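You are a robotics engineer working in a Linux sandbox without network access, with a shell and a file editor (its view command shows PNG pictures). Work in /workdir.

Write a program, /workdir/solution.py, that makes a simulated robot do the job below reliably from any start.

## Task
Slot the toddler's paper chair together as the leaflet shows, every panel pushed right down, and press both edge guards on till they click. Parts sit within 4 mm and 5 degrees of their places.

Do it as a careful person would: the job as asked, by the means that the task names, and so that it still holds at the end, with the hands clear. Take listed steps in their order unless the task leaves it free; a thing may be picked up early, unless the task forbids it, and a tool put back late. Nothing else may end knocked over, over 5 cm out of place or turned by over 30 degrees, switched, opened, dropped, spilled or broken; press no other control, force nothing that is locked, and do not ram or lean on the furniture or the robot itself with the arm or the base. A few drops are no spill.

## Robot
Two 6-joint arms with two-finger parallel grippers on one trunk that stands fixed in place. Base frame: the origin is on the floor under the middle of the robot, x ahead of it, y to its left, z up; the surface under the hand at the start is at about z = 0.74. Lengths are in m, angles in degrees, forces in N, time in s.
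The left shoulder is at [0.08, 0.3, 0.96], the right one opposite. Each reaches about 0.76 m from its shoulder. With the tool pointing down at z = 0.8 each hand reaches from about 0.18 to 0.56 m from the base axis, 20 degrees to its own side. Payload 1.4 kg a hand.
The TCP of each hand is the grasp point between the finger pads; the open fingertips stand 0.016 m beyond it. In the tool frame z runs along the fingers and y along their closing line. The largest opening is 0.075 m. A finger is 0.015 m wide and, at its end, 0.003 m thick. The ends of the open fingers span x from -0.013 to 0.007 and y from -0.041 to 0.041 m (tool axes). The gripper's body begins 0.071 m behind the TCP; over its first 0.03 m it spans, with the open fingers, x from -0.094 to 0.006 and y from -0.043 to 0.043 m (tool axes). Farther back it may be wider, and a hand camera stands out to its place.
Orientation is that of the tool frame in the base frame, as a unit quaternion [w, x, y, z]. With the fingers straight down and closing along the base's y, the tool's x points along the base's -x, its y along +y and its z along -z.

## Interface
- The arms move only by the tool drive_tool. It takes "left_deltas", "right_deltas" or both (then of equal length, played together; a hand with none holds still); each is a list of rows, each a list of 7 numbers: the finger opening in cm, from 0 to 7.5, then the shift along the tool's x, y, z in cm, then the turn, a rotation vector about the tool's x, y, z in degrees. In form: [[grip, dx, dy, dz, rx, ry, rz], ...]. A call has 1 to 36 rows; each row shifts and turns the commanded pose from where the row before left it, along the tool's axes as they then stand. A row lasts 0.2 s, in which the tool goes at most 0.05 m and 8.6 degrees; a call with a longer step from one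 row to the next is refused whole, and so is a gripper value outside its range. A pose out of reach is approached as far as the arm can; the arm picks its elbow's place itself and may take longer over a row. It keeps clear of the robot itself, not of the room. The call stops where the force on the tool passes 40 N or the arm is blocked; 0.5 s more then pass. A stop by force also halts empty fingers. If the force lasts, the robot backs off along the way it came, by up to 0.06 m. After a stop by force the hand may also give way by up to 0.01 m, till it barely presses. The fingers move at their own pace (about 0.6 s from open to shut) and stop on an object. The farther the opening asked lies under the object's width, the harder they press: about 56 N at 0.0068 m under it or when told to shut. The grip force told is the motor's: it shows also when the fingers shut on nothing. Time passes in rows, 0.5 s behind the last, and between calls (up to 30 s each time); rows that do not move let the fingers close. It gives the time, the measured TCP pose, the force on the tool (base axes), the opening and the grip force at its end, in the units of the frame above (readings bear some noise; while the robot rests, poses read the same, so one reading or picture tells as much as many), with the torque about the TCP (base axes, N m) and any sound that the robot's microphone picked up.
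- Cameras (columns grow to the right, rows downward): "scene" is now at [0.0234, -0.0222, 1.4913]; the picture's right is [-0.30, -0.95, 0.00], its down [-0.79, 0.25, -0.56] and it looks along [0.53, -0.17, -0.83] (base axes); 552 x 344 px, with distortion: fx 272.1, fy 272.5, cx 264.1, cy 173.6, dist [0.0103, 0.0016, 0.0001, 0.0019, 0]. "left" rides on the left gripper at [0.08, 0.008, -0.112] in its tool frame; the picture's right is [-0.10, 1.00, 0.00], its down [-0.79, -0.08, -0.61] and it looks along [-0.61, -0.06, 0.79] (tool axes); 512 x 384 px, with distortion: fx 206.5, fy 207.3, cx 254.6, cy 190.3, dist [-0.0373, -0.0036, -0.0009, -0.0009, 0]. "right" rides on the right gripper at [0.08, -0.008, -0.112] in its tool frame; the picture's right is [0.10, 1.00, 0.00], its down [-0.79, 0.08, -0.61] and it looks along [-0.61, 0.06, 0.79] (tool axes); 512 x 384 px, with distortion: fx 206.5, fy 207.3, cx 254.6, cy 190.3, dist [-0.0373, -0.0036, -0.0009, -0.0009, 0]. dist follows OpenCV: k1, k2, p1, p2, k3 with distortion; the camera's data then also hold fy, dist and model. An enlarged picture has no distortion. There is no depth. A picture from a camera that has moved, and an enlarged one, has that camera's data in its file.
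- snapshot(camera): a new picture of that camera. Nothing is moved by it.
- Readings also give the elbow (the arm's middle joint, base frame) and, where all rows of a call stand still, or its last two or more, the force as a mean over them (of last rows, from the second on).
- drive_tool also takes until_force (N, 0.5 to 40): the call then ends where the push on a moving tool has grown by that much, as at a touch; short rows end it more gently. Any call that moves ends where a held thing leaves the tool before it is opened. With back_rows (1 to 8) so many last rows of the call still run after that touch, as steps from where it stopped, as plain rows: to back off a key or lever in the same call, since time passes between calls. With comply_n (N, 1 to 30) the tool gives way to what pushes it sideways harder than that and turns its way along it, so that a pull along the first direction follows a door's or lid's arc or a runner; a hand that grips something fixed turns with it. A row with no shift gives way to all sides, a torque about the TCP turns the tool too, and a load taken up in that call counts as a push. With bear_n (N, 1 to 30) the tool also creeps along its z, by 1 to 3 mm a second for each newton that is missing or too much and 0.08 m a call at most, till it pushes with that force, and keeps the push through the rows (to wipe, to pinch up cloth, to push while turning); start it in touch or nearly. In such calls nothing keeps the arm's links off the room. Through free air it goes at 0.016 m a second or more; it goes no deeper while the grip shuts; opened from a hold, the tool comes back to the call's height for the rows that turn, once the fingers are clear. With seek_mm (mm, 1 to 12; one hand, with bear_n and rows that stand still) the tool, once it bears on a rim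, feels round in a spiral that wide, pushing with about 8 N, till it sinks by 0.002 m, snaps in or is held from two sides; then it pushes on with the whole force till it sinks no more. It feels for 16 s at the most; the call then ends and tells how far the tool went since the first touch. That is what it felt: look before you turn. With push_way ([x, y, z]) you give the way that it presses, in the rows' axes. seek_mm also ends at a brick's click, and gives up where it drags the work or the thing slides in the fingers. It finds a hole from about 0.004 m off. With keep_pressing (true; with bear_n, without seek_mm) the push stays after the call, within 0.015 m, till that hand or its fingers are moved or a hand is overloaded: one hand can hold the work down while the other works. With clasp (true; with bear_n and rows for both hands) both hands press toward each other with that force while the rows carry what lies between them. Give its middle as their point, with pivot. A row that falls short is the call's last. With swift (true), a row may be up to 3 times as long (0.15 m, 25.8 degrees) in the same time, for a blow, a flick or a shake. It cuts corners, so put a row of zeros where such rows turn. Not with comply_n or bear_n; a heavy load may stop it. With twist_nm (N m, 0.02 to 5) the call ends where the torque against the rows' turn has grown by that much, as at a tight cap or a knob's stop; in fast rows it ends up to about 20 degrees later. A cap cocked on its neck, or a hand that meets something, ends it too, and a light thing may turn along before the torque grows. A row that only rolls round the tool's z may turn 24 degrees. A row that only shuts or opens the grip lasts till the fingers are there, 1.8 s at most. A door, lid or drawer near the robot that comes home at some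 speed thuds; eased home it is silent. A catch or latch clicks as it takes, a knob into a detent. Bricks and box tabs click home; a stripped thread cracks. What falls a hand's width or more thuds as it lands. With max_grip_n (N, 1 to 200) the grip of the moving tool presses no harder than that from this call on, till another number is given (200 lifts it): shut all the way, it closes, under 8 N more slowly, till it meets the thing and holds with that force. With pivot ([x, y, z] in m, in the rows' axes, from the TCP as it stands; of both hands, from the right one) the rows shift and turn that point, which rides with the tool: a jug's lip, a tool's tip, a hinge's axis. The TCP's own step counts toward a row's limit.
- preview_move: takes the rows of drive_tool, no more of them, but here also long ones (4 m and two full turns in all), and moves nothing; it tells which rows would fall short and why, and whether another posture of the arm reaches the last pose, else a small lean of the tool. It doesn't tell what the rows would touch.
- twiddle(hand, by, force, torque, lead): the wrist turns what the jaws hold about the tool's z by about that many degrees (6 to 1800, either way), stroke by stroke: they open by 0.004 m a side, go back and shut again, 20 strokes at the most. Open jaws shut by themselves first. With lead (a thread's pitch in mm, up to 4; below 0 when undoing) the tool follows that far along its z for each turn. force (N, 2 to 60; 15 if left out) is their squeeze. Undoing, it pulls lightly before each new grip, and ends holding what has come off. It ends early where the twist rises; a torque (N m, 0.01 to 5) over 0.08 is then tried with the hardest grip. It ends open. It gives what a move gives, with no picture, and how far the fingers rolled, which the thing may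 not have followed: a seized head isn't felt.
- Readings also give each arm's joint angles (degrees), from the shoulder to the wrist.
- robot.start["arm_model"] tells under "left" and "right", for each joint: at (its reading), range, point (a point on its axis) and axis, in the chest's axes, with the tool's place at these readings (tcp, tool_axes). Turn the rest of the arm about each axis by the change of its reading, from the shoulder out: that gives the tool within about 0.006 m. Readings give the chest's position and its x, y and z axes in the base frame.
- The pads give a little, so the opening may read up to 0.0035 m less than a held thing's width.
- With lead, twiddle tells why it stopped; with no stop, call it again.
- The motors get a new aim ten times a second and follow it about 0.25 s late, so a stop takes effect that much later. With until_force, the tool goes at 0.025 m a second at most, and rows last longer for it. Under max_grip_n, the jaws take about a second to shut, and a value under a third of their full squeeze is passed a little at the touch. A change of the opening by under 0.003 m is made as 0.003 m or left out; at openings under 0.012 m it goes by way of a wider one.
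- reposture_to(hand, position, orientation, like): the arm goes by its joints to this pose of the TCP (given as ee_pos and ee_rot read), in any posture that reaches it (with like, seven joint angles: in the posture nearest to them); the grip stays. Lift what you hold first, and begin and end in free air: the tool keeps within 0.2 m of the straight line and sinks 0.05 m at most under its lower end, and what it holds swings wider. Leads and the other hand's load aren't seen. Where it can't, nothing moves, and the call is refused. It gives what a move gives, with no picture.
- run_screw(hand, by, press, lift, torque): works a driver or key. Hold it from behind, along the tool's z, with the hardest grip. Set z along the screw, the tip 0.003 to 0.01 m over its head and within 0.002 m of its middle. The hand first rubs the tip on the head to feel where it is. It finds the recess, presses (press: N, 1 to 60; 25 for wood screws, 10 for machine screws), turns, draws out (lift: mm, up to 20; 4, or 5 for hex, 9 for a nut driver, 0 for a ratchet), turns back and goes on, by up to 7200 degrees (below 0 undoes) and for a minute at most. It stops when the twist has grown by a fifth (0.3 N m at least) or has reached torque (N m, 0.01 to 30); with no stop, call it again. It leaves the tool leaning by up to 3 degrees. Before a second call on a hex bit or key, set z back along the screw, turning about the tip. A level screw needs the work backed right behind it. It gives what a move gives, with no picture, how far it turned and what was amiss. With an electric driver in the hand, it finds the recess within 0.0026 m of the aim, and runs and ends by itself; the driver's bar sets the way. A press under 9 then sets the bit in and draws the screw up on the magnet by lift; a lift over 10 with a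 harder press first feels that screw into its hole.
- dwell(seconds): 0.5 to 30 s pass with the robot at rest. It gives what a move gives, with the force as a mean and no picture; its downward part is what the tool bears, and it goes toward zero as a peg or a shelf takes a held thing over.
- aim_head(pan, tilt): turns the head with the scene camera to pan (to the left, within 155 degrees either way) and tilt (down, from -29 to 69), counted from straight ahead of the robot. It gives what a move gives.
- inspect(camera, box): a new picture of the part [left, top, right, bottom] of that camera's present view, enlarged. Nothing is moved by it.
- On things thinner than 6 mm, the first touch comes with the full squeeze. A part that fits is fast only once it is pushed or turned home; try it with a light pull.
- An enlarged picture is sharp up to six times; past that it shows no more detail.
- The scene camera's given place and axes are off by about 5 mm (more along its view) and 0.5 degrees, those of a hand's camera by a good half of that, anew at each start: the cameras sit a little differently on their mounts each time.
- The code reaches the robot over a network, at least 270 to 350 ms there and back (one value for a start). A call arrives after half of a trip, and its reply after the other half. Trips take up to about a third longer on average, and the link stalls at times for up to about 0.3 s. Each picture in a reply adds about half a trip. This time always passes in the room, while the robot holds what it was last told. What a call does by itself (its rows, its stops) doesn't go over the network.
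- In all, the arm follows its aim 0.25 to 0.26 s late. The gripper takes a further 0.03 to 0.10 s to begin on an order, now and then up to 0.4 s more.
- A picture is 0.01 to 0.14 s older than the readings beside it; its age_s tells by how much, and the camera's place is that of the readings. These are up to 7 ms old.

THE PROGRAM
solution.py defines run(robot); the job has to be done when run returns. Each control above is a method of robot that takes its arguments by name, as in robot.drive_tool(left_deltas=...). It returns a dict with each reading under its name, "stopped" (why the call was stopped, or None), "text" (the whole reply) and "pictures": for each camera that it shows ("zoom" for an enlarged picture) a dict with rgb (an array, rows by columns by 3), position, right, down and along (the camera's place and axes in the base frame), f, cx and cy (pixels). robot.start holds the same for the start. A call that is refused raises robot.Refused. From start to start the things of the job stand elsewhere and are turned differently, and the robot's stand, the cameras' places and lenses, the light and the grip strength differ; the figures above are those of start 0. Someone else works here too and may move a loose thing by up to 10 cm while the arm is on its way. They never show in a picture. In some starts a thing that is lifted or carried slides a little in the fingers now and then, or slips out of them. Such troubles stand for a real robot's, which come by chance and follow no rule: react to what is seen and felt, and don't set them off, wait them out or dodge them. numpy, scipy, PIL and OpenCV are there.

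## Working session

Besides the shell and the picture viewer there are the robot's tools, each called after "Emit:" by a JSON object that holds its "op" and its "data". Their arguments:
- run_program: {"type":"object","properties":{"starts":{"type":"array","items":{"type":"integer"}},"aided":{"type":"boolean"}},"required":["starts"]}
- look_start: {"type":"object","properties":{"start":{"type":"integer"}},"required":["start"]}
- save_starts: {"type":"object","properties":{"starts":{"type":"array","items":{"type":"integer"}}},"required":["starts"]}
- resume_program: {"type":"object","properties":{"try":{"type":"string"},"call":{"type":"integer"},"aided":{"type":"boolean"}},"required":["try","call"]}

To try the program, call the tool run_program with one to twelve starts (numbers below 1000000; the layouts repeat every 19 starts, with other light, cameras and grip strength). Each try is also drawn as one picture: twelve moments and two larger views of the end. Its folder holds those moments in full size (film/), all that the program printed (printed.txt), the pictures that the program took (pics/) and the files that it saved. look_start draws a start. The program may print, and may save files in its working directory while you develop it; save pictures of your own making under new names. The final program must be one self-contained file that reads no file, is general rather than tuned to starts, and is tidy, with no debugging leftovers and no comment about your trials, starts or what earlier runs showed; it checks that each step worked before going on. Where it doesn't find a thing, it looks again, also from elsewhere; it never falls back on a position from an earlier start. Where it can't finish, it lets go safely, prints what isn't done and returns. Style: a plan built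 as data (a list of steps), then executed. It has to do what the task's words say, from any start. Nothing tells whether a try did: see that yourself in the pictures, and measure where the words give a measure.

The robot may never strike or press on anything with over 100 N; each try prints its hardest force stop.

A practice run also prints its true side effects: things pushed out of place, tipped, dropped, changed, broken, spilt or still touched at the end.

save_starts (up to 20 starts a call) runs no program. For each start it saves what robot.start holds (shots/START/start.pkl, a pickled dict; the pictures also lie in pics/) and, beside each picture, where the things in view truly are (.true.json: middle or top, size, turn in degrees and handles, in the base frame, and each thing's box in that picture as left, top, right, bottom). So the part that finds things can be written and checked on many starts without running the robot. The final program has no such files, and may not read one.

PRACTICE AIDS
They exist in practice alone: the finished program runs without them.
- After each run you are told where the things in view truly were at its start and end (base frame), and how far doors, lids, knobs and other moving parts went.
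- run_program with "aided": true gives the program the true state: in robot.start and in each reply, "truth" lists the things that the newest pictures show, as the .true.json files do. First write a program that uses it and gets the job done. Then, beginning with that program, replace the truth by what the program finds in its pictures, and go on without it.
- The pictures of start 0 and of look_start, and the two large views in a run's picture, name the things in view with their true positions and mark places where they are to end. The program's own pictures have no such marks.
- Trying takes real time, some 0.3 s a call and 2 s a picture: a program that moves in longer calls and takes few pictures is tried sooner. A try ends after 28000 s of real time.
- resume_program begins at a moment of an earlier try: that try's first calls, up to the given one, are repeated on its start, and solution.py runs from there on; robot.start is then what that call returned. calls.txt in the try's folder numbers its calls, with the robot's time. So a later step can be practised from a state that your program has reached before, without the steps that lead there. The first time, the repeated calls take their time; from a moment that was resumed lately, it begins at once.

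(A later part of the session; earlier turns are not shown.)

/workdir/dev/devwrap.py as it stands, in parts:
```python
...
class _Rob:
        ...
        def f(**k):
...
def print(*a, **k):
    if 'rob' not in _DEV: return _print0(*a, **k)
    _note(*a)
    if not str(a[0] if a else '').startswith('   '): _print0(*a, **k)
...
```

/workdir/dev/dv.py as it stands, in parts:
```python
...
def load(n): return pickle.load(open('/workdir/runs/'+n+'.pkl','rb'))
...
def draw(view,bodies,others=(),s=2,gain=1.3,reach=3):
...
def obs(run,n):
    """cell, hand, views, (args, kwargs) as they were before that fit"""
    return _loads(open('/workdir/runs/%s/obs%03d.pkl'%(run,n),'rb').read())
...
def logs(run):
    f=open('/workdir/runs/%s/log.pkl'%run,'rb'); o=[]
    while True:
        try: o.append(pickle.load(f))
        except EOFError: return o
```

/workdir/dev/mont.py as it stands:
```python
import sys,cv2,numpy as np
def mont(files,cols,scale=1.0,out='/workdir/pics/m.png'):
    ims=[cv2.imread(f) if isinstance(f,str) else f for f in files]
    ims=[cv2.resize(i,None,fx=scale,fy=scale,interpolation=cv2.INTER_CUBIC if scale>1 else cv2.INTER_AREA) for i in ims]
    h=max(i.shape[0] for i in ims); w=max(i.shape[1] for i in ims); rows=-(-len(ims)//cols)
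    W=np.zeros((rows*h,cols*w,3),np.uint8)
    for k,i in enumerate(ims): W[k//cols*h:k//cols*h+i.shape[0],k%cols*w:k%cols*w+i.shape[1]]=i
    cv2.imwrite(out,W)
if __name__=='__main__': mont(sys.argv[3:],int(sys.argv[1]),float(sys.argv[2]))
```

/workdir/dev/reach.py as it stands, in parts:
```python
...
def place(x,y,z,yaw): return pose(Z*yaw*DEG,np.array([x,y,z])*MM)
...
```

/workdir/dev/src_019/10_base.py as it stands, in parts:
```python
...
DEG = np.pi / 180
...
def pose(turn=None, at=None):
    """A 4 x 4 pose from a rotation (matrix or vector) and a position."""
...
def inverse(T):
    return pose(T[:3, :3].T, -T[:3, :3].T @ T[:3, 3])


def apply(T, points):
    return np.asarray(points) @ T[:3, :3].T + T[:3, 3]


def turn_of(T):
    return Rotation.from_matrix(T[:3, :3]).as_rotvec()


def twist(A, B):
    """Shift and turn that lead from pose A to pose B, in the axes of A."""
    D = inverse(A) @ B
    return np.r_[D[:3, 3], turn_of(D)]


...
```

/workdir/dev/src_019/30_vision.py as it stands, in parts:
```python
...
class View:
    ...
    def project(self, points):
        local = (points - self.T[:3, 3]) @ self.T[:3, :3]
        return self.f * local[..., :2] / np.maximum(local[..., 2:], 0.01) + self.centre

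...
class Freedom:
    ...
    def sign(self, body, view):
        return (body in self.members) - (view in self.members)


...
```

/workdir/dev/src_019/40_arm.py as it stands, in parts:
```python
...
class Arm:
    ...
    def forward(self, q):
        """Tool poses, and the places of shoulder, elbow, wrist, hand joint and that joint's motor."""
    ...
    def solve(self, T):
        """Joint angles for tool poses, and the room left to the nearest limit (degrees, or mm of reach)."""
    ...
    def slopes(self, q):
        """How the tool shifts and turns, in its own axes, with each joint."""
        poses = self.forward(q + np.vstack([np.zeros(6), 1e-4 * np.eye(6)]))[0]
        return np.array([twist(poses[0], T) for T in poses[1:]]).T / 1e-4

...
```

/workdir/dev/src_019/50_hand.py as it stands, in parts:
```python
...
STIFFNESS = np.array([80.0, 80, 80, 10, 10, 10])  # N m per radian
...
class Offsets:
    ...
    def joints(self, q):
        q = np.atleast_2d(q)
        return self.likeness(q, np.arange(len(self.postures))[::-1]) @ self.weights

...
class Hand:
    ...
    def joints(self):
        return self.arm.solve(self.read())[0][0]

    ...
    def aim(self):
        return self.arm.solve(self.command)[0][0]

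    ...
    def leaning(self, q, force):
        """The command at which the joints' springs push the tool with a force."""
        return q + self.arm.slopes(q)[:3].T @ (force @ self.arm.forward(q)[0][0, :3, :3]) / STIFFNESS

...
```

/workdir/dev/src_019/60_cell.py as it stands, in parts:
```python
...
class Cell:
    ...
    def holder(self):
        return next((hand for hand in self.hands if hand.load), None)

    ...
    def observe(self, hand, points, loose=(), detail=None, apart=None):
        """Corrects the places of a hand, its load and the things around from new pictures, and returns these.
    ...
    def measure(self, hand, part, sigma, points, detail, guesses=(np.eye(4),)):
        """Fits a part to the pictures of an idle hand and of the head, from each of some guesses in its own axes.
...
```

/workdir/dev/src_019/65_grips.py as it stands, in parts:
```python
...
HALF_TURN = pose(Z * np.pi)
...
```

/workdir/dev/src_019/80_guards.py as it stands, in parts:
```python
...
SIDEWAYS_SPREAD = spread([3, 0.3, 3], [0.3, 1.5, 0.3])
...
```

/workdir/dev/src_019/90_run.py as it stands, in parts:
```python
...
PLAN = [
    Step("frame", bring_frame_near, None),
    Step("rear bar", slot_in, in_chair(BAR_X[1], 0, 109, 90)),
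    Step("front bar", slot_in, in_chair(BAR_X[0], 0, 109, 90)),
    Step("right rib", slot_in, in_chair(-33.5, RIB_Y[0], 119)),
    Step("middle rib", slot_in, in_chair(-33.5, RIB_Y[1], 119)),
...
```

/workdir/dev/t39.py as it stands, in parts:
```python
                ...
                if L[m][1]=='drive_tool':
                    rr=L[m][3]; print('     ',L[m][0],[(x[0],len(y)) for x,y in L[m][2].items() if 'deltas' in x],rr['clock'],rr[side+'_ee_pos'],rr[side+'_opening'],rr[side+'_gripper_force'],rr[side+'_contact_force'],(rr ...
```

View /workdir/pics/m.png

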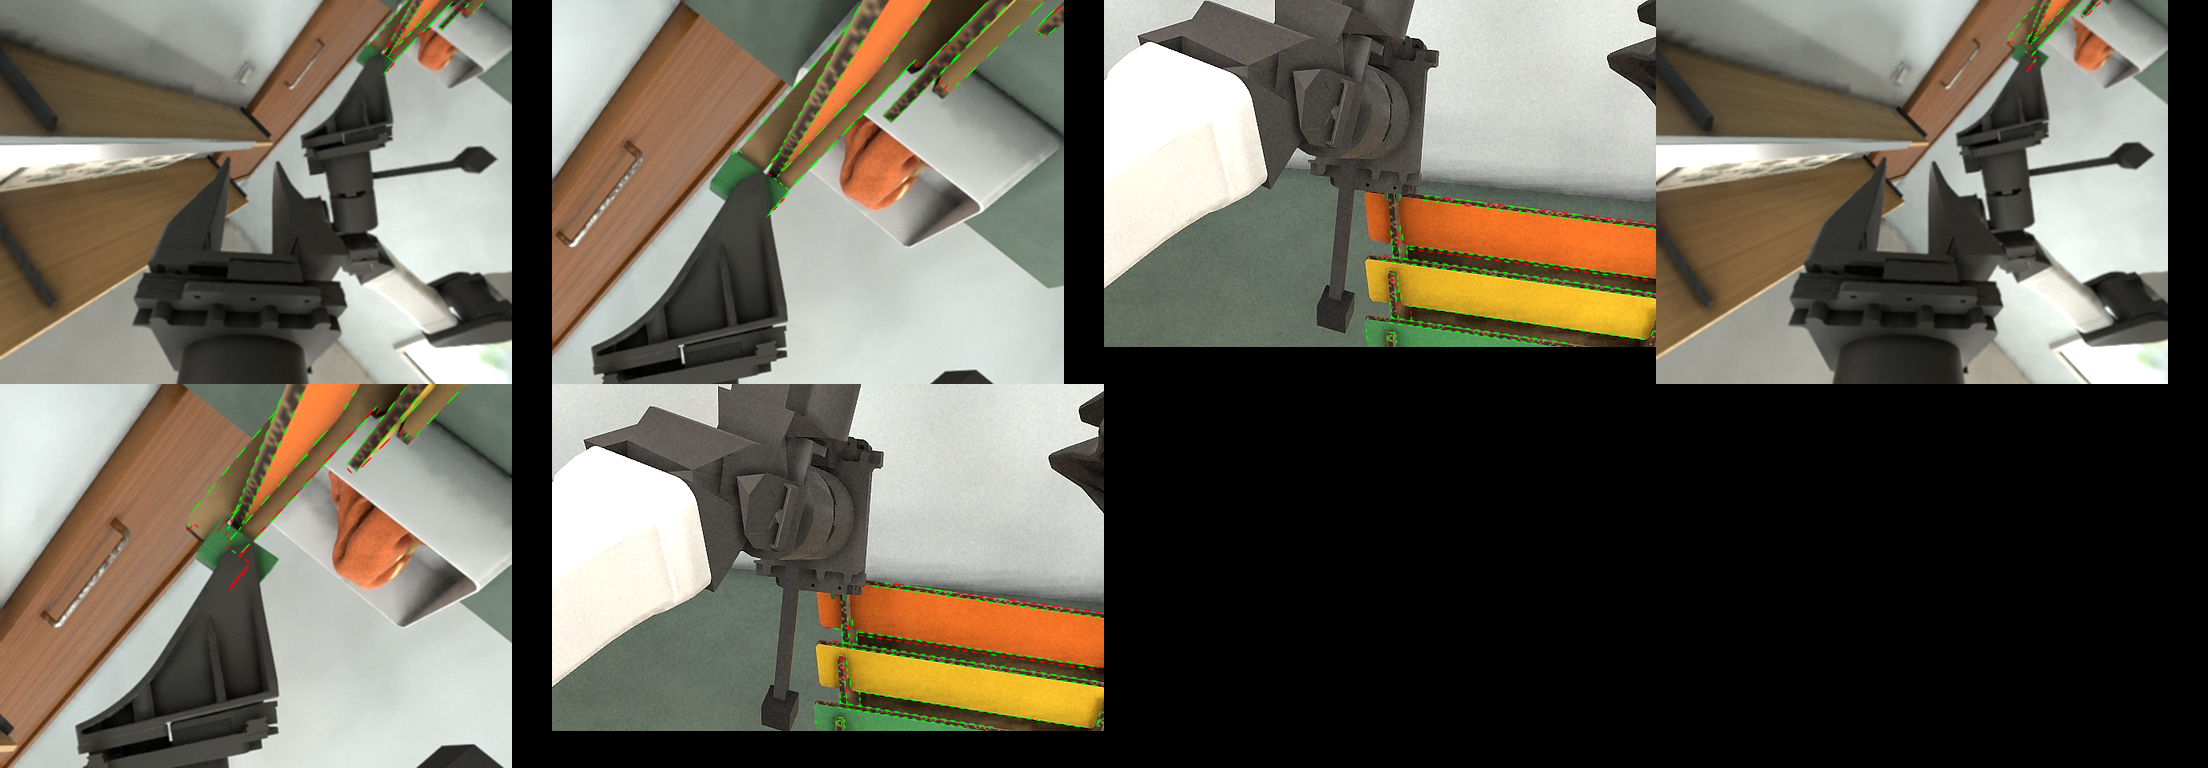

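```bash
cd /workdir/runs; for r in 01[2-8]_*; do echo "$r: $(grep "press [0-9]\|blocked\|force on" $r/notes.txt | sed -e 's/.*stopped in row \([0-9]*\).*blocked.*/B\1/' -e 's/ *press \([0-9]*\) .*\] \(.*\)$/\1\2/' | tr '\n' ' ' | cut -c1-200)"; done; grep -n "CLICK_FORCES =" ../dev/src_01*/80_guards.py
```

```text
012_start1: 
012_start13: call 62 drive_tool ['stops so far: 1, the hardest at 40 N', 'stopped in row 1 (left hand): the force on the tool passed its limit at 40 N (the readings are from after the stop); the commanded pose is 
012_start5: B3 B3 B7 B7 
012_start9: 
013_start19: 
013_start21: 
013_start23: 
013_start26: 
013_start28: 
013_start32: 
013_start33: 
013_start35: 
014_start39: 
014_start41:    press 0.018 [-1.   0.7 20.2  0.4  0.3  0.2] [1.5, -0.8, 0.6] [ 0.2  0.3 -0.3  0.   0.2  0.1] [-0.1 -0.1 -0.4 -0.3 -0.   0.1] False    press 0.002 [-2.6  1.5 19.2  2.1  2.1  0.4] [1.4, -1.8, 3.2] [ 
014_start45: 
014_start52: 
015_start45: 8 14 20 27snap 34 
016_start54: 
016_start57: 15snap call 615 drive_tool ["stopped in row 2 (left hand): the force on the tool changed by as much as was asked; the commanded pose now lies on the row's line, as far along as the tool got"] 15 24sna
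016_start62: 
016_start66: 
017_start81: 15snap 15 24snap 
017_start86: 
017_start89: 15 24snap 15 24snap 
017_start91: call 390 drive_tool ["stopped in row 3 (left hand): the force on the tool changed by as much as was asked; the commanded pose now lies on the row's line, as far along as the tool got"] 
018_start101: 15 24snap 15 24snap 
018_start103: call 939 drive_tool ["stopped in row 2 (left hand): the force on the tool changed by as much as was asked; the commanded pose now lies on the row's line, as far along as the tool got"] 
018_start97: 15 24 B12 32snap 15 24 32 B12 40 call 869 drive_tool ['stops so far: 3, the hardest at 42 N', 'stopped in row 11 (left hand): the force on the tool passed its limit at 42 N (the readings are from afte
018_start99: 
../dev/src_016/80_guards.py:8:CLICK_FORCES = (15, 24, 32, 40, 48)
../dev/src_017/80_guards.py:8:CLICK_FORCES = (15, 24, 32, 40, 48)
../dev/src_018/80_guards.py:7:CLICK_FORCES = (15, 24, 32, 40, 48)
../dev/src_019/80_guards.py:7:CLICK_FORCES = (26, 33, 40, 48)
```

```bash
cd /workdir; cd dev; python3 - <<'EOF'
from dv import *
for run,side,a,b in (('019_start31','left',953,962),('019_start30','right',884,893),('019_start30','left',972,980)):
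  print(run)
  for n,name,k,r,cmd in logs(run):
    if a<=n<=b:
        g=[(t['name'][-5:],t['centre'],t['yaw'],t['tilt']) for t in r.get('truth') or [] if 'frame' in t['name'] or 'guard' in t['name'] and t['centre'][2]>1 and (t['centre'][1]>0)==(side=='left')]
        print(n,name[:5],r.get('clock'),r.get(side+'_ee_pos'),r.get(side+'_joint angles'),g)
        if name=='drive_tool' and len(k[side+'_deltas'])>15:
            print('    rows cm',[round(float(np.linalg.norm(x[1:4])),1) for x in k[side+'_deltas']][:12],'deg',[round(float(np.linalg.norm(x[4:])),1) for x in k[side+'_deltas']][:3])
EOF
```

```text
019_start31
953 inspe None None None [('frame', [0.408, 0.023, 0.912], -93.0, 0), ('guard', [0.545, 0.136, 1.082], 88.0, 4)]
954 drive 1510.9 [0.5327, 0.1314, 1.0989] [24.0, 13.6, 0.0, 78.5, 32.3, 107.3, 15.9] [('frame', [0.408, 0.023, 0.912], -93.0, 0), ('guard', [0.545, 0.136, 1.082], 88.0, 4)]
    rows cm [2.7, 2.6, 2.5, 2.5, 2.4, 2.3, 2.3, 2.2, 0.0, 0.0, 2.2, 2.3] deg [5.2, 5.2, 5.2]
955 snaps None None None [('frame', [0.408, 0.023, 0.912], -93.0, 0), ('guard', [0.545, 0.136, 1.082], 88.0, 4)]
956 inspe None None None [('frame', [0.408, 0.023, 0.912], -93.0, 0), ('guard', [0.545, 0.136, 1.082], 88.0, 4)]
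957 inspe None None None [('frame', [0.408, 0.023, 0.912], -93.0, 0), ('guard', [0.545, 0.136, 1.082], 88.0, 4)]
958 drive 1516.3 [0.5443, 0.1273, 1.1059] [23.8, 13.9, 0.0, 79.0, 27.8, 107.1, 15.5] [('frame', [0.424, 0.021, 0.912], -94.0, 0), ('guard', [0.557, 0.132, 1.09], 88.0, 8)]
    rows cm [3.0, 3.0, 2.9, 2.8, 2.7, 2.6, 2.6, 2.5, 2.4, 0.0, 0.0, 2.4] deg [5.9, 5.9, 5.9]
959 snaps None None None [('frame', [0.425, 0.021, 0.912], -94.0, 0), ('guard', [0.548, 0.133, 1.081], 87.0, 5)]
960 inspe None None None [('frame', [0.425, 0.021, 0.912], -94.0, 0), ('guard', [0.548, 0.133, 1.081], 87.0, 5)]
961 inspe None None None [('frame', [0.425, 0.021, 0.912], -94.0, 0), ('guard', [0.548, 0.133, 1.081], 87.0, 5)]
962 drive 1520.3 [0.5502, 0.1281, 1.0966] [22.8, 22.2, 0.0, 64.3, 42.5, 104.5, 13.8] [('frame', [0.432, 0.024, 0.912], -96.0, 0), ('guard', [0.56, 0.13, 1.081], 85.0, 1)]
019_start30
884 drive 1406.4 [0.5816, -0.125, 1.0809] [22.6, 22.0, 0.0, 73.9, 24.9, 105.0, 6.1] [('frame', [0.438, -0.015, 0.912], -85.0, 0), ('guard', [0.58, -0.122, 1.082], -85.0, 1)]
885 snaps None None None [('frame', [0.438, -0.015, 0.912], -85.0, 0), ('guard', [0.58, -0.122, 1.082], -85.0, 1)]
886 inspe None None None [('frame', [0.438, -0.015, 0.912], -85.0, 0), ('guard', [0.58, -0.122, 1.082], -85.0, 1)]
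887 inspe None None None [('frame', [0.438, -0.015, 0.912], -85.0, 0), ('guard', [0.58, -0.122, 1.082], -85.0, 1)]
888 drive 1413.8 [0.5829, -0.1246, 1.0835] [22.5, 22.2, 0.0, 73.2, 25.2, 104.8, 6.3] [('frame', [0.438, -0.015, 0.912], -85.0, 0), ('guard', [0.582, -0.122, 1.085], -85.0, 2)]
    rows cm [3.1, 3.0, 2.9, 2.9, 2.8, 2.7, 2.6, 2.6, 0.0, 0.0, 2.6, 2.6] deg [5.7, 5.7, 5.7]
889 snaps None None None [('frame', [0.438, -0.015, 0.912], -85.0, 0), ('guard', [0.582, -0.122, 1.085], -85.0, 2)]
890 inspe None None None [('frame', [0.438, -0.015, 0.912], -85.0, 0), ('guard', [0.582, -0.122, 1.085], -85.0, 2)]
891 inspe None None None [('frame', [0.438, -0.015, 0.912], -85.0, 0), ('guard', [0.582, -0.122, 1.085], -85.0, 2)]
892 drive 1419.1 [0.5876, -0.1242, 1.0774] [22.3, 22.9, 0.0, 73.8, 23.6, 104.6, 5.9] [('frame', [0.443, -0.016, 0.912], -84.0, 0), ('guard', [0.586, -0.123, 1.081], -85.0, 1)]
    rows cm [3.4, 3.4, 3.3, 3.2, 3.1, 3.0, 2.9, 2.8, 2.7, 0.0, 0.0, 2.7] deg [6.4, 6.4, 6.4]
893 drive 1420.5 [0.5839, -0.1256, 1.074] [22.3, 22.8, 0.0, 73.9, 24.7, 104.7, 5.8] [('frame', [0.443, -0.016, 0.912], -84.0, 0), ('guard', [0.586, -0.122, 1.081], -85.0, 0)]
019_start30
972 snaps None None None [('frame', [0.445, -0.015, 0.912], -84.0, 0), ('guard', [0.564, 0.117, 1.082], -85.0, 1)]
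973 inspe None None None [('frame', [0.445, -0.015, 0.912], -84.0, 0), ('guard', [0.564, 0.117, 1.082], -85.0, 1)]
974 inspe None None None [('frame', [0.445, -0.015, 0.912], -84.0, 0), ('guard', [0.564, 0.117, 1.082], -85.0, 1)]
975 drive 1558.6 [0.5454, 0.1078, 1.1129] [30.1, 14.4, 0.0, 81.7, 20.1, 121.9, 17.0] [('frame', [0.445, -0.015, 0.912], -84.0, 0), ('guard', [0.564, 0.117, 1.082], -85.0, 1)]
    rows cm [2.9, 2.9, 2.8, 2.7, 2.7, 2.6, 2.6, 2.5, 0.0, 0.0, 2.5, 2.6] deg [5.6, 5.6, 5.6]
976 snaps None None None [('frame', [0.445, -0.015, 0.912], -84.0, 0), ('guard', [0.564, 0.117, 1.082], -85.0, 1)]
977 inspe None None None [('frame', [0.445, -0.015, 0.912], -84.0, 0), ('guard', [0.564, 0.117, 1.082], -85.0, 1)]
978 inspe None None None [('frame', [0.445, -0.015, 0.912], -84.0, 0), ('guard', [0.564, 0.117, 1.082], -85.0, 1)]
979 drive 1563.9 [0.5516, 0.1036, 1.1098] [30.0, 15.0, 0.0, 82.9, 16.8, 121.5, 16.8] [('frame', [0.451, -0.018, 0.912], -85.0, 0), ('guard', [0.571, 0.114, 1.081], -85.0, 0)]
    rows cm [3.3, 3.2, 3.1, 3.1, 3.0, 2.9, 2.8, 2.7, 2.6, 0.0, 0.0, 2.6] deg [6.3, 6.3, 6.3]
980 drive 1565.1 [0.5483, 0.1018, 1.1071] [30.0, 15.0, 0.0, 82.4, 18.7, 120.5, 17.3] [('frame', [0.45, -0.018, 0.912], -85.0, 0), ('guard', [0.57, 0.114, 1.08], -85.0, 0)]
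```

```bash
cd /workdir/dev; cat > t60.py <<'EOF'
from dv import *
def Jw(arm,q):
    T=arm.forward(q)[0][0]; S=arm.slopes(q); return np.vstack([T[:3,:3]@S[:3],T[:3,:3]@S[3:]]),T
for run,n in (('019_start31',957),('019_start30',891),('019_start30',978),('019_start37',929),('019_start37',1031)):
    cell=obs(run,n)[0]; h=cell.holder(); q=h.joints(); qt=q+h.offsets.joints(q)[0]; R=cell.frame.T[:3,:3]; s=np.sign(apply(inverse(cell.frame.T),h.load.T[:3,3])[1])
    F=33*R@[-.05,-.07*s,-1]; tau=(h.leaning(q,F)-q)*STIFFNESS; J,T=Jw(h.arm,qt)
    print(run,n,h.side,'off',((qt-q)/DEG).round(1),'tau',tau.round(1),'lead',((h.aim()-q)/DEG).round(1))
    for name,t in (('ideal',tau),('fric',tau-np.sign(tau)*np.minimum(abs(tau),[1,1,1,.2,.2,.2])),('flex',tau*[.85,.85,.85,.95,.95,.95])):
        W=np.linalg.solve(J.T,t); C=J[:3]@np.diag(1/STIFFNESS); f=np.linalg.solve(C@J[:3].T,C@t)
        print('   ',name,'fixed',(W[:3]@R).round(1),(W[3:]@R).round(2),'pinned',(f@R).round(1),'turn',(((J[3:]@((t-J[:3].T@f)/STIFFNESS))@R)/DEG).round(1))
    print('    k',np.diag(R.T@np.linalg.inv(C@J[:3].T)@R).round())
EOF
python3 t60.py
```

```text
019_start31 957 left off [-0.7  3.2 -4.9  6.4 -1.8 -1.9] tau [ 1.3 15.8 13.9  5.7 -1.1  0. ] lead [-0.1  1.1 -1.   1.3 -0.9 -0.1]
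    ideal fixed [ -3.6  -1.6 -33.7] [ 0.01 -0.04 -0.04] pinned [ -3.5  -1.7 -33.6] turn [ 0.1 -0.  -0.2]
    fric fixed [ -1.8  -0.1 -30.2] [-0.06  0.57 -0.05] pinned [ -3.5  -0.2 -31.5] turn [-0.4  0.2 -0.2]
    flex fixed [ -2.4  -1.8 -26.1] [0.12 1.11 0.05] pinned [ -5.6  -1.1 -28.9] turn [-0.2  0.2 -0.3]
    k [372. 166. 185.]
019_start30 891 right off [ 0.3 -3.1  2.8 -0.1  0.3  3.2] tau [ 1.5 17.4 14.3  6.1 -1.1  0.2] lead [-0.1 -0.2  0.8 -0.3 -0.  -0.2]
    ideal fixed [  0.1   3.  -32.7] [-0.01  0.3  -0.1 ] pinned [ -0.8   2.6 -33.4] turn [ 0.2  0.  -0.2]
    fric fixed [  1.8   1.3 -29.3] [-0.05  0.92  0.01] pinned [ -1.    1.  -31.5] turn [0.  0.2 0.4]
    flex fixed [  0.9   2.9 -25.2] [-0.06  1.52 -0.16] pinned [ -3.6   1.9 -28.8] turn [ 0.5  0.3 -0. ]
    k [485. 156. 150.]
019_start30 978 left off [-1.1  2.4 -2.4  6.4 -1.5  0.3] tau [ 1.5 16.3 14.2  6.  -1.5  0. ] lead [-0.  -0.4  0.5 -0.1 -0.3  0.2]
    ideal fixed [ -3.1  -2.  -33.2] [0.16 0.14 0.19] pinned [ -3.5  -1.1 -33.6] turn [ 0.3 -0.1  0.2]
    fric fixed [ -1.2  -0.9 -29.9] [0.15 0.77 0.2 ] pinned [ -3.1   0.3 -31.7] turn [-0.   0.2 -0.1]
    flex fixed [ -2.2  -2.4 -25.7] [0.25 1.4  0.36] pinned [ -5.8  -0.3 -29.1] turn [-0.1  0.4 -0.2]
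    k [490. 167. 160.]
019_start37 929 right off [ 0.6 -3.   3.9 -4.2  0.8  1.6] tau [ 1.4 17.1 13.8  5.6 -1.4  0.1] lead [ 0.1 -0.  -0.3  0.5 -0.1  0. ]
    ideal fixed [  0.1   3.  -32.6] [ 0.02  0.07 -0.02] pinned [ -0.1   3.  -32.8] turn [ 0.2  0.  -0.1]
    fric fixed [  2.1   1.6 -29.3] [-0.05  0.69  0.06] pinned [  0.    1.4 -30.9] turn [-0.   0.2  0.5]
    flex fixed [  0.8   3.  -25.4] [-0.06  1.27 -0.11] pinned [ -2.8   2.1 -28.3] turn [0.5 0.4 0.2]
    k [488. 161. 151.]
019_start37 1031 left off [-0.1  1.2  0.3  0.8 -0.7  1.1] tau [ 1.4 16.  13.1  5.2 -1.4  0.1] lead [ 0.  -0.3  0.4  0.2  0.2  0. ]
    ideal fixed [ -2.3  -2.1 -32.9] [0.   0.12 0.03] pinned [ -2.6  -2.  -33.2] turn [-0.1  0.   0.1]
    fric fixed [ -0.   -0.8 -29.2] [ 0.02  0.8  -0.02] pinned [ -2.4  -0.5 -31.1] turn [-0.2  0.3 -0.4]
    flex fixed [ -1.2  -2.4 -25.6] [0.1  1.21 0.15] pinned [ -4.6  -1.4 -28.5] turn [-0.5  0.3 -0.1]
    k [350. 161. 184.]
```

```bash
cd /workdir/dev; cat > t61.py <<'EOF'
from dv import *
for d in sorted(glob.glob('/workdir/runs/01[2-9]_*')):
    run=d.split('/')[-1]
    try: L=logs(run)
    except Exception: continue
    last={}
    for n,name,k,r,cmd in L:
        if name!='drive_tool': continue
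        for side in('left','right'):
            rows=np.array(k.get(side+'_deltas',[]))
            if not len(rows): continue
            T=np.eye(4); lead=[]
            for x in rows: T=T@pose(np.radians(x[4:]),x[1:4]/100); lead.append((np.linalg.norm(T[:3,3]),np.linalg.norm(turn_of(T))/DEG))
            lead=np.array(lead); st=r.get('stopped') or ''
            if 'block' in st or (lead[:,0].max()>.17 and lead[-1,0]<.03 and last.get(side) and np.linalg.norm(np.subtract(last[side]['pos'],r[side+'_ee_pos']))<.04):
                print(run,n,side[0],len(rows),'peak row',lead[:,0].argmax()+1,'lead %.3f %.0f'%tuple(lead.max(0)),'dt %.1f'%(r['clock']-last['t']),st[:6] and st[11:14]+st.split(':')[1][:28],r.get('heard') or '','moved',((np.array(r[side+'_ee_pos'])-last[side]['pos'])*1e3).round(),'F',r[side+'_contact_force'])
        for side in('left','right'): last[side]=dict(pos=r[side+'_ee_pos'])
        last['t']=r['clock']
EOF
python3 t61.py | cut -c1-190
```

```text
012_start5 57 r 3 peak row 3 lead 0.044 8 dt 3.5 row the arm was blocked; the co  moved [1. 3. 5.] F [0.1, 0.2, -0.3]
012_start5 59 r 7 peak row 7 lead 0.192 34 dt 4.3 row the arm was blocked; the co  moved [-0. -1. -1.] F [-0.1, -1.4, 1.3]
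014_start41 694 l 2 peak row 2 lead 0.022 5 dt 2.0 row the arm was blocked (hand o  moved [ 4. -1.  9.] F [-0.2, 0.8, -0.6]
014_start41 695 l 8 peak row 8 lead 0.145 30 dt 2.9 row the arm was blocked (hand o  moved [ 1. -1.  1.] F [1.2, 0.1, 0.6]
014_start41 696 l 11 peak row 11 lead 0.181 38 dt 3.6 row the arm was blocked (hand o  moved [-1. -2. -5.] F [-0.4, 0.5, 2.3]
014_start41 697 l 14 peak row 14 lead 0.215 47 dt 4.2 row the arm was blocked (hand o  moved [ 4. -3.  6.] F [-0.7, 1.5, 0.0]
015_start45 617 r 19 peak row 9 lead 0.188 42 dt 4.7  snap moved [-1.  0. -1.] F [0.6, 0.2, 0.8]
015_start45 618 r 21 peak row 10 lead 0.227 53 dt 5.1   moved [ 0.  0. -0.] F [0.4, 0.3, 3.5]
017_start81 764 l 17 peak row 7 lead 0.172 37 dt 4.4  snap moved [-2.  1.  0.] F [1.2, 0.0, 0.1]
017_start89 623 r 17 peak row 9 lead 0.216 43 dt 4.4  snap moved [-3. -2. -1.] F [2.8, 0.6, 0.0]
017_start89 685 l 17 peak row 7 lead 0.185 39 dt 4.3  snap moved [-0. -0. -2.] F [-1.6, -0.3, -1.8]
018_start101 852 r 17 peak row 8 lead 0.196 40 dt 4.2  snap moved [ 0. -1. -1.] F [1.0, 0.5, 2.0]
018_start97 748 r 17 peak row 7 lead 0.177 38 dt 4.2   moved [ 0. -1. -1.] F [-2.3, -0.4, -0.7]
018_start97 749 r 21 peak row 9 lead 0.224 50 dt 3.2 row the arm was blocked; the co snap moved [ 4.  3. -2.] F [1.0, 0.2, 0.9]
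018_start97 867 l 21 peak row 9 lead 0.197 45 dt 5.1   moved [-0.  0. -5.] F [-0.8, 1.0, -0.4]
018_start97 868 l 25 peak row 12 lead 0.238 57 dt 3.2 row the arm was blocked; the co  moved [ 9. -7.  4.] F [0.9, 0.7, 1.2]
018_start97 869 l 27 peak row 12 lead 0.286 71 dt 3.0 row the force on the tool passe  moved [ 1. -3.  2.] F [0.5, -0.6, 2.7]
019_start30 888 r 19 peak row 8 lead 0.222 45 dt 7.4   moved [1. 0. 3.] F [0.4, 0.4, 0.2]
019_start30 892 r 21 peak row 10 lead 0.268 58 dt 5.3 row the arm was blocked; the co snap moved [ 5.  0. -6.] F [-2.9, -0.8, 3.3]
019_start30 975 l 19 peak row 8 lead 0.213 45 dt 7.0   moved [-1. -1.  0.] F [2.3, -0.3, 0.3]
019_start30 979 l 21 peak row 9 lead 0.259 57 dt 5.3 row the arm was blocked; the co snap moved [ 6. -4. -3.] F [-3.3, 0.9, 5.2]
019_start31 866 r 19 peak row 8 lead 0.183 40 dt 7.2  snap moved [ 0. -2. -2.] F [0.8, 0.4, -0.5]
019_start31 954 l 19 peak row 8 lead 0.192 42 dt 7.1   moved [-1. -1. -0.] F [1.2, -0.6, 1.2]
019_start31 958 l 21 peak row 9 lead 0.237 53 dt 5.4 row the arm was blocked; the co  moved [12. -4.  7.] F [0.4, -0.6, 1.3]
019_start37 930 r 19 peak row 8 lead 0.209 43 dt 7.3  snap moved [-3.  1. -4.] F [-1.6, -1.0, -1.9]
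019_start37 1032 l 19 peak row 9 lead 0.180 40 dt 6.8  snap moved [-1. -1. -2.] F [1.0, 0.0, 0.7]
```

```bash
cd /workdir/dev; cat > t62.py <<'EOF'
from dv import *
ims=[]
def crop(v,cell,g,s=5,r=55):
    c=v.project(g.T[:3,3]); a=draw(v,[g,cell.frame],cell.things,s=s); b=draw(v,[],(),s=s)
    f=lambda im:cv2.getRectSubPix(im,(2*r*s,2*r*s),tuple((c*s).tolist()))
    return [f(a),f(b)]
for run,n in (('019_start31',957),('019_start31',942),('019_start31',939)):
    cell,hand,views,(a,k)=obs(run,n); g=cell.holder().load; it=iter(views); cell.hand_view=cell.head_view=lambda *a,**k:next(it)
    if hand.load: cell.observe(hand,*a,**k)
    else: cell.measure(hand,g,SIDEWAYS_SPREAD,a[0],a[2])
    print(tw(twist(cell.frame.T@PLAN[14].place@HALF_TURN,g.T)),[(t['centre'],t['yaw'],t['tilt']) for m,_,_,r,_ in logs(run) if m==n for t in r['truth'] if 'guard' in t['name']])
    ims+=crop(views[1],cell,g,*((5,55) if not hand.load else (3,92)))
ims=[cv2.resize(i,(550,550)) for i in ims]
mont(ims,4)
EOF
python3 t62.py
```

```text
   guesses [0.92]
   measured 0.92 ['0.94/17', '0.89/19', '0.00/0']
0.3 1.0 3.6 0.3 1.6 0.7 [([0.545, 0.136, 1.082], 88.0, 4), ([0.533, -0.104, 1.081], 88.0, 0)]
   guesses [0.84]
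   measured 0.84 ['0.95/19', '0.74/19', '0.00/0']
-0.1 0.2 25.8 -0.5 -0.9 0.3 [([0.543, 0.136, 1.105], 88.0, 2), ([0.533, -0.103, 1.081], 88.0, 0)]
-0.7 0.2 25.7 -0.5 -1.0 0.3 [([0.543, 0.136, 1.105], 88.0, 2), ([0.533, -0.103, 1.081], 88.0, 0)]
```

View /workdir/pics/m.png

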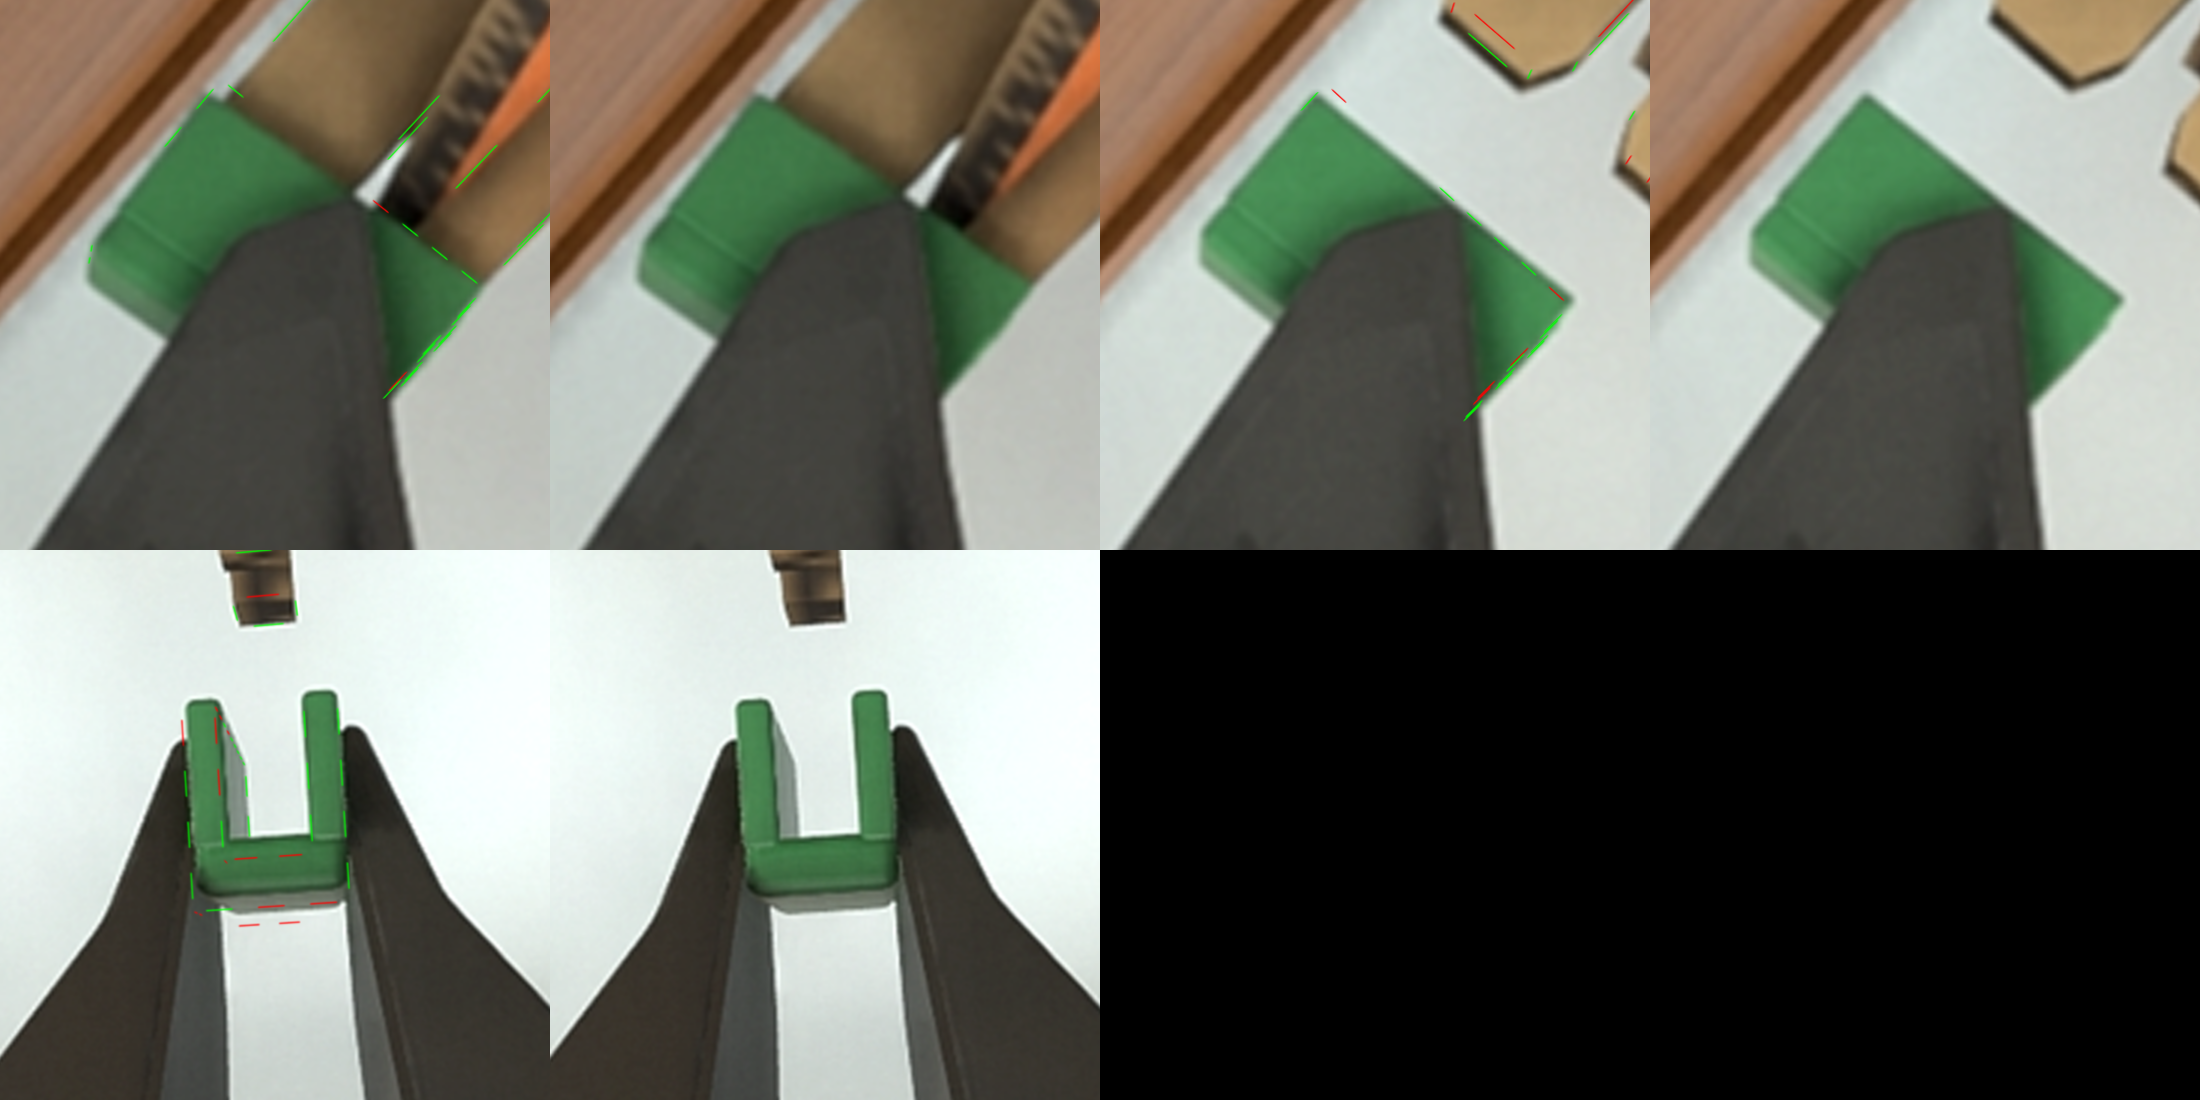

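```bash
cd /workdir/runs; sed -n '/#### 6/,/#### 8/p' 019_start36/notes.txt | cut -c1-200 | grep -v "lowered" | head -120
```

```text
   #### 6 channel
   grip right 12 0 10 0
obs 290 r hand 0.4 -1.5 -0.8 -0.8 -0.1 0.6 | hold  | all 0.81/481 0.80/937 part 1.00/54 0.92/116 | fr 0.3 -0.2 
obs 295 r hand -0.3 -0.3 0.5 0.1 -0.0 0.1 | hold  | all 0.84/392 0.80/865 part 1.00/56 0.90/99 | fr -0.0 0.1 
obs 298 r hand -0.2 0.5 -0.1 -0.1 0.0 0.1 | hold  | all 0.88/243 0.79/808 part 0.98/56 0.88/85 | fr -0.0 -0.0
obs 302 r hand 0.4 -0.9 0.1 -0.1 0.1 0.0 | hold 1.0 3.6 0.3 -0.3 0.4 -0.1 | all 0.76/432 0.78/775 part 0.87/45 0.93/86 | fr -0.0 0.0 
   TEST DROP ('channel', 'carry', 1, 8) 16
channel: the channel slipped out of the right hand
   channel [ 0.385 -0.347  0.774] 0.96/160 0.82/40
   channel [ 0.376 -0.418  0.774] 0.92/142 0.82/40
   channel [ 0.47  -0.198  0.776] 0.50/148 0.38/37
   channel [ 0.394 -0.275  0.774] 0.82/160 0.88/40
   channel [ 0.462 -0.193  0.775] 0.36/138 0.36/28
   channel [ 0.442 -0.217  0.776] 0.43/112 0.50/12
   channel [ 0.438 -0.194  0.775] 0.27/157 0.30/37
   channel [ 0.461 -0.185  0.775] 0.56/124 0.43/21
   channel [ 0.446 -0.223  0.775] 0.34/141 0.21/19
   channel [ 0.386 -0.233  0.776] 0.42/141 0.50/34
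   glimpsed channel 23 [ 0.468 -0.189  0.804]
   watch right [ -68. -131.  198.] [  8.  24.  88.  51.  75. -50.] 8.7 20
obs 324 r hand 2.3 -0.4 1.2 -0.2 -0.4 0.4 | hold  | all 0.62/842 0.76/952 part 0.00/0 0.00/0 | fr -0.0 -0.3
   fallen channel 88 0.74/517 [ 0.464 -0.193  0.801] 22 [-0.21  0.35 -0.91]
   grip right 12 60 15 0
obs 328 r hand 0.6 0.2 0.1 -0.2 0.1 -0.0 | hold  | all 0.84/418 0.81/903 part 1.00/39 0.95/118 | fr -0.1 0.2 
obs 332 r hand 0.3 1.0 0.1 -0.0 -0.0 -0.1 | hold  | all 0.83/381 0.82/870 part 1.00/39 0.95/105 | fr -0.0 -0.0
obs 336 r hand -0.3 0.5 0.3 0.1 0.1 -0.0 | hold  | all 0.80/264 0.81/795 part 0.97/40 0.94/80 | fr -0.0 0.0 
obs 340 r hand 0.5 -0.4 -1.5 -0.3 0.0 0.2 | hold 1.3 4.3 0.5 -0.9 0.3 -1.0 | all 0.57/393 0.61/729 part 0.97/34 0.95/112 | fr -0.2 0.1 
obs 343 r hand 0.9 -3.1 2.2 -0.3 0.2 0.3 | hold -1.7 -1.7 1.3 0.3 0.2 0.1 | all 0.78/466 0.76/309 part 0.97/34 0.93/44 | fr 0.4 -0.2 
obs 350 r hand -1.4 1.0 0.7 0.0 0.1 -0.3 | hold -0.6 -0.2 -0.3 -0.2 -0.2 -0.1 | all 0.75/417 0.77/285 part 0.94/34 0.98/50 | fr 0.0 -0.1 
obs 362 r hand 0.8 -0.1 -0.7 0.1 0.1 0.1 | hold  | all 0.77/592 0.84/284 part 0.00/0 0.00/0 | fr 0.1 -0.1 
   seated 1.0 [ 0.1  0.  -0.   0.  -0.1 -0. ]
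== checkpoint 6 call 362 clock 565.7 22:27:45
   #### 7 channel
   grip right 12 0 20 0
obs 365 r hand -0.4 0.6 0.2 -0.4 -0.2 -0.1 | hold  | all 0.57/422 0.63/585 part 1.00/53 0.97/147 | fr -0.2 0.1 
obs 369 r hand 1.2 -0.3 -1.0 -0.2 0.1 0.3 | hold  | all 0.61/367 0.60/564 part 1.00/55 0.96/142 | fr -0.1 0.1 
obs 376 r hand -0.4 0.1 0.3 -0.0 -0.1 0.1 | hold  | all 0.73/189 0.58/515 part 0.98/57 0.95/116 | fr 0.0 -0.0 
obs 380 r hand 0.0 0.0 0.0 0.0 0.0 0.0 | hold 0.0 0.0 0.0 0.0 0.0 0.0 | all 0.48/363 0.41/378 part 0.94/49 0.91/126 | fr -0.1 0.1 
channel: the right hand's camera does not show what it should
   channel [ 0.376 -0.418  0.774] 0.96/164 0.88/40
   channel [ 0.432 -0.163  0.774] 0.62/119 0.46/37
obs 391 r hand -1.6 0.7 -0.5 -0.1 -0.1 -0.2 | hold -5.6 3.9 -4.8 -0.6 0.1 -0.3 | all 0.78/505 0.77/585 part 0.89/45 0.98/98 | fr -0.1 -0.1
obs 396 r hand 0.8 -0.9 -0.3 0.1 0.0 0.1 | hold 0.7 -0.9 -0.7 0.2 0.1 0.2 | all 0.78/458 0.78/595 part 0.96/47 0.98/96 | fr 0.0 0.0 -
obs 405 r hand 0.3 -0.4 0.3 0.0 0.1 0.1 | hold  | all 0.82/739 0.80/660 part 0.00/0 0.00/0 | fr 0.1 -0.2 
   seated 0.98 [-0.2 -0.  -0.   0.1 -0.1 -0.1]
== checkpoint 7 call 405 clock 625.8 22:32:31
   #### 8 channel
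```

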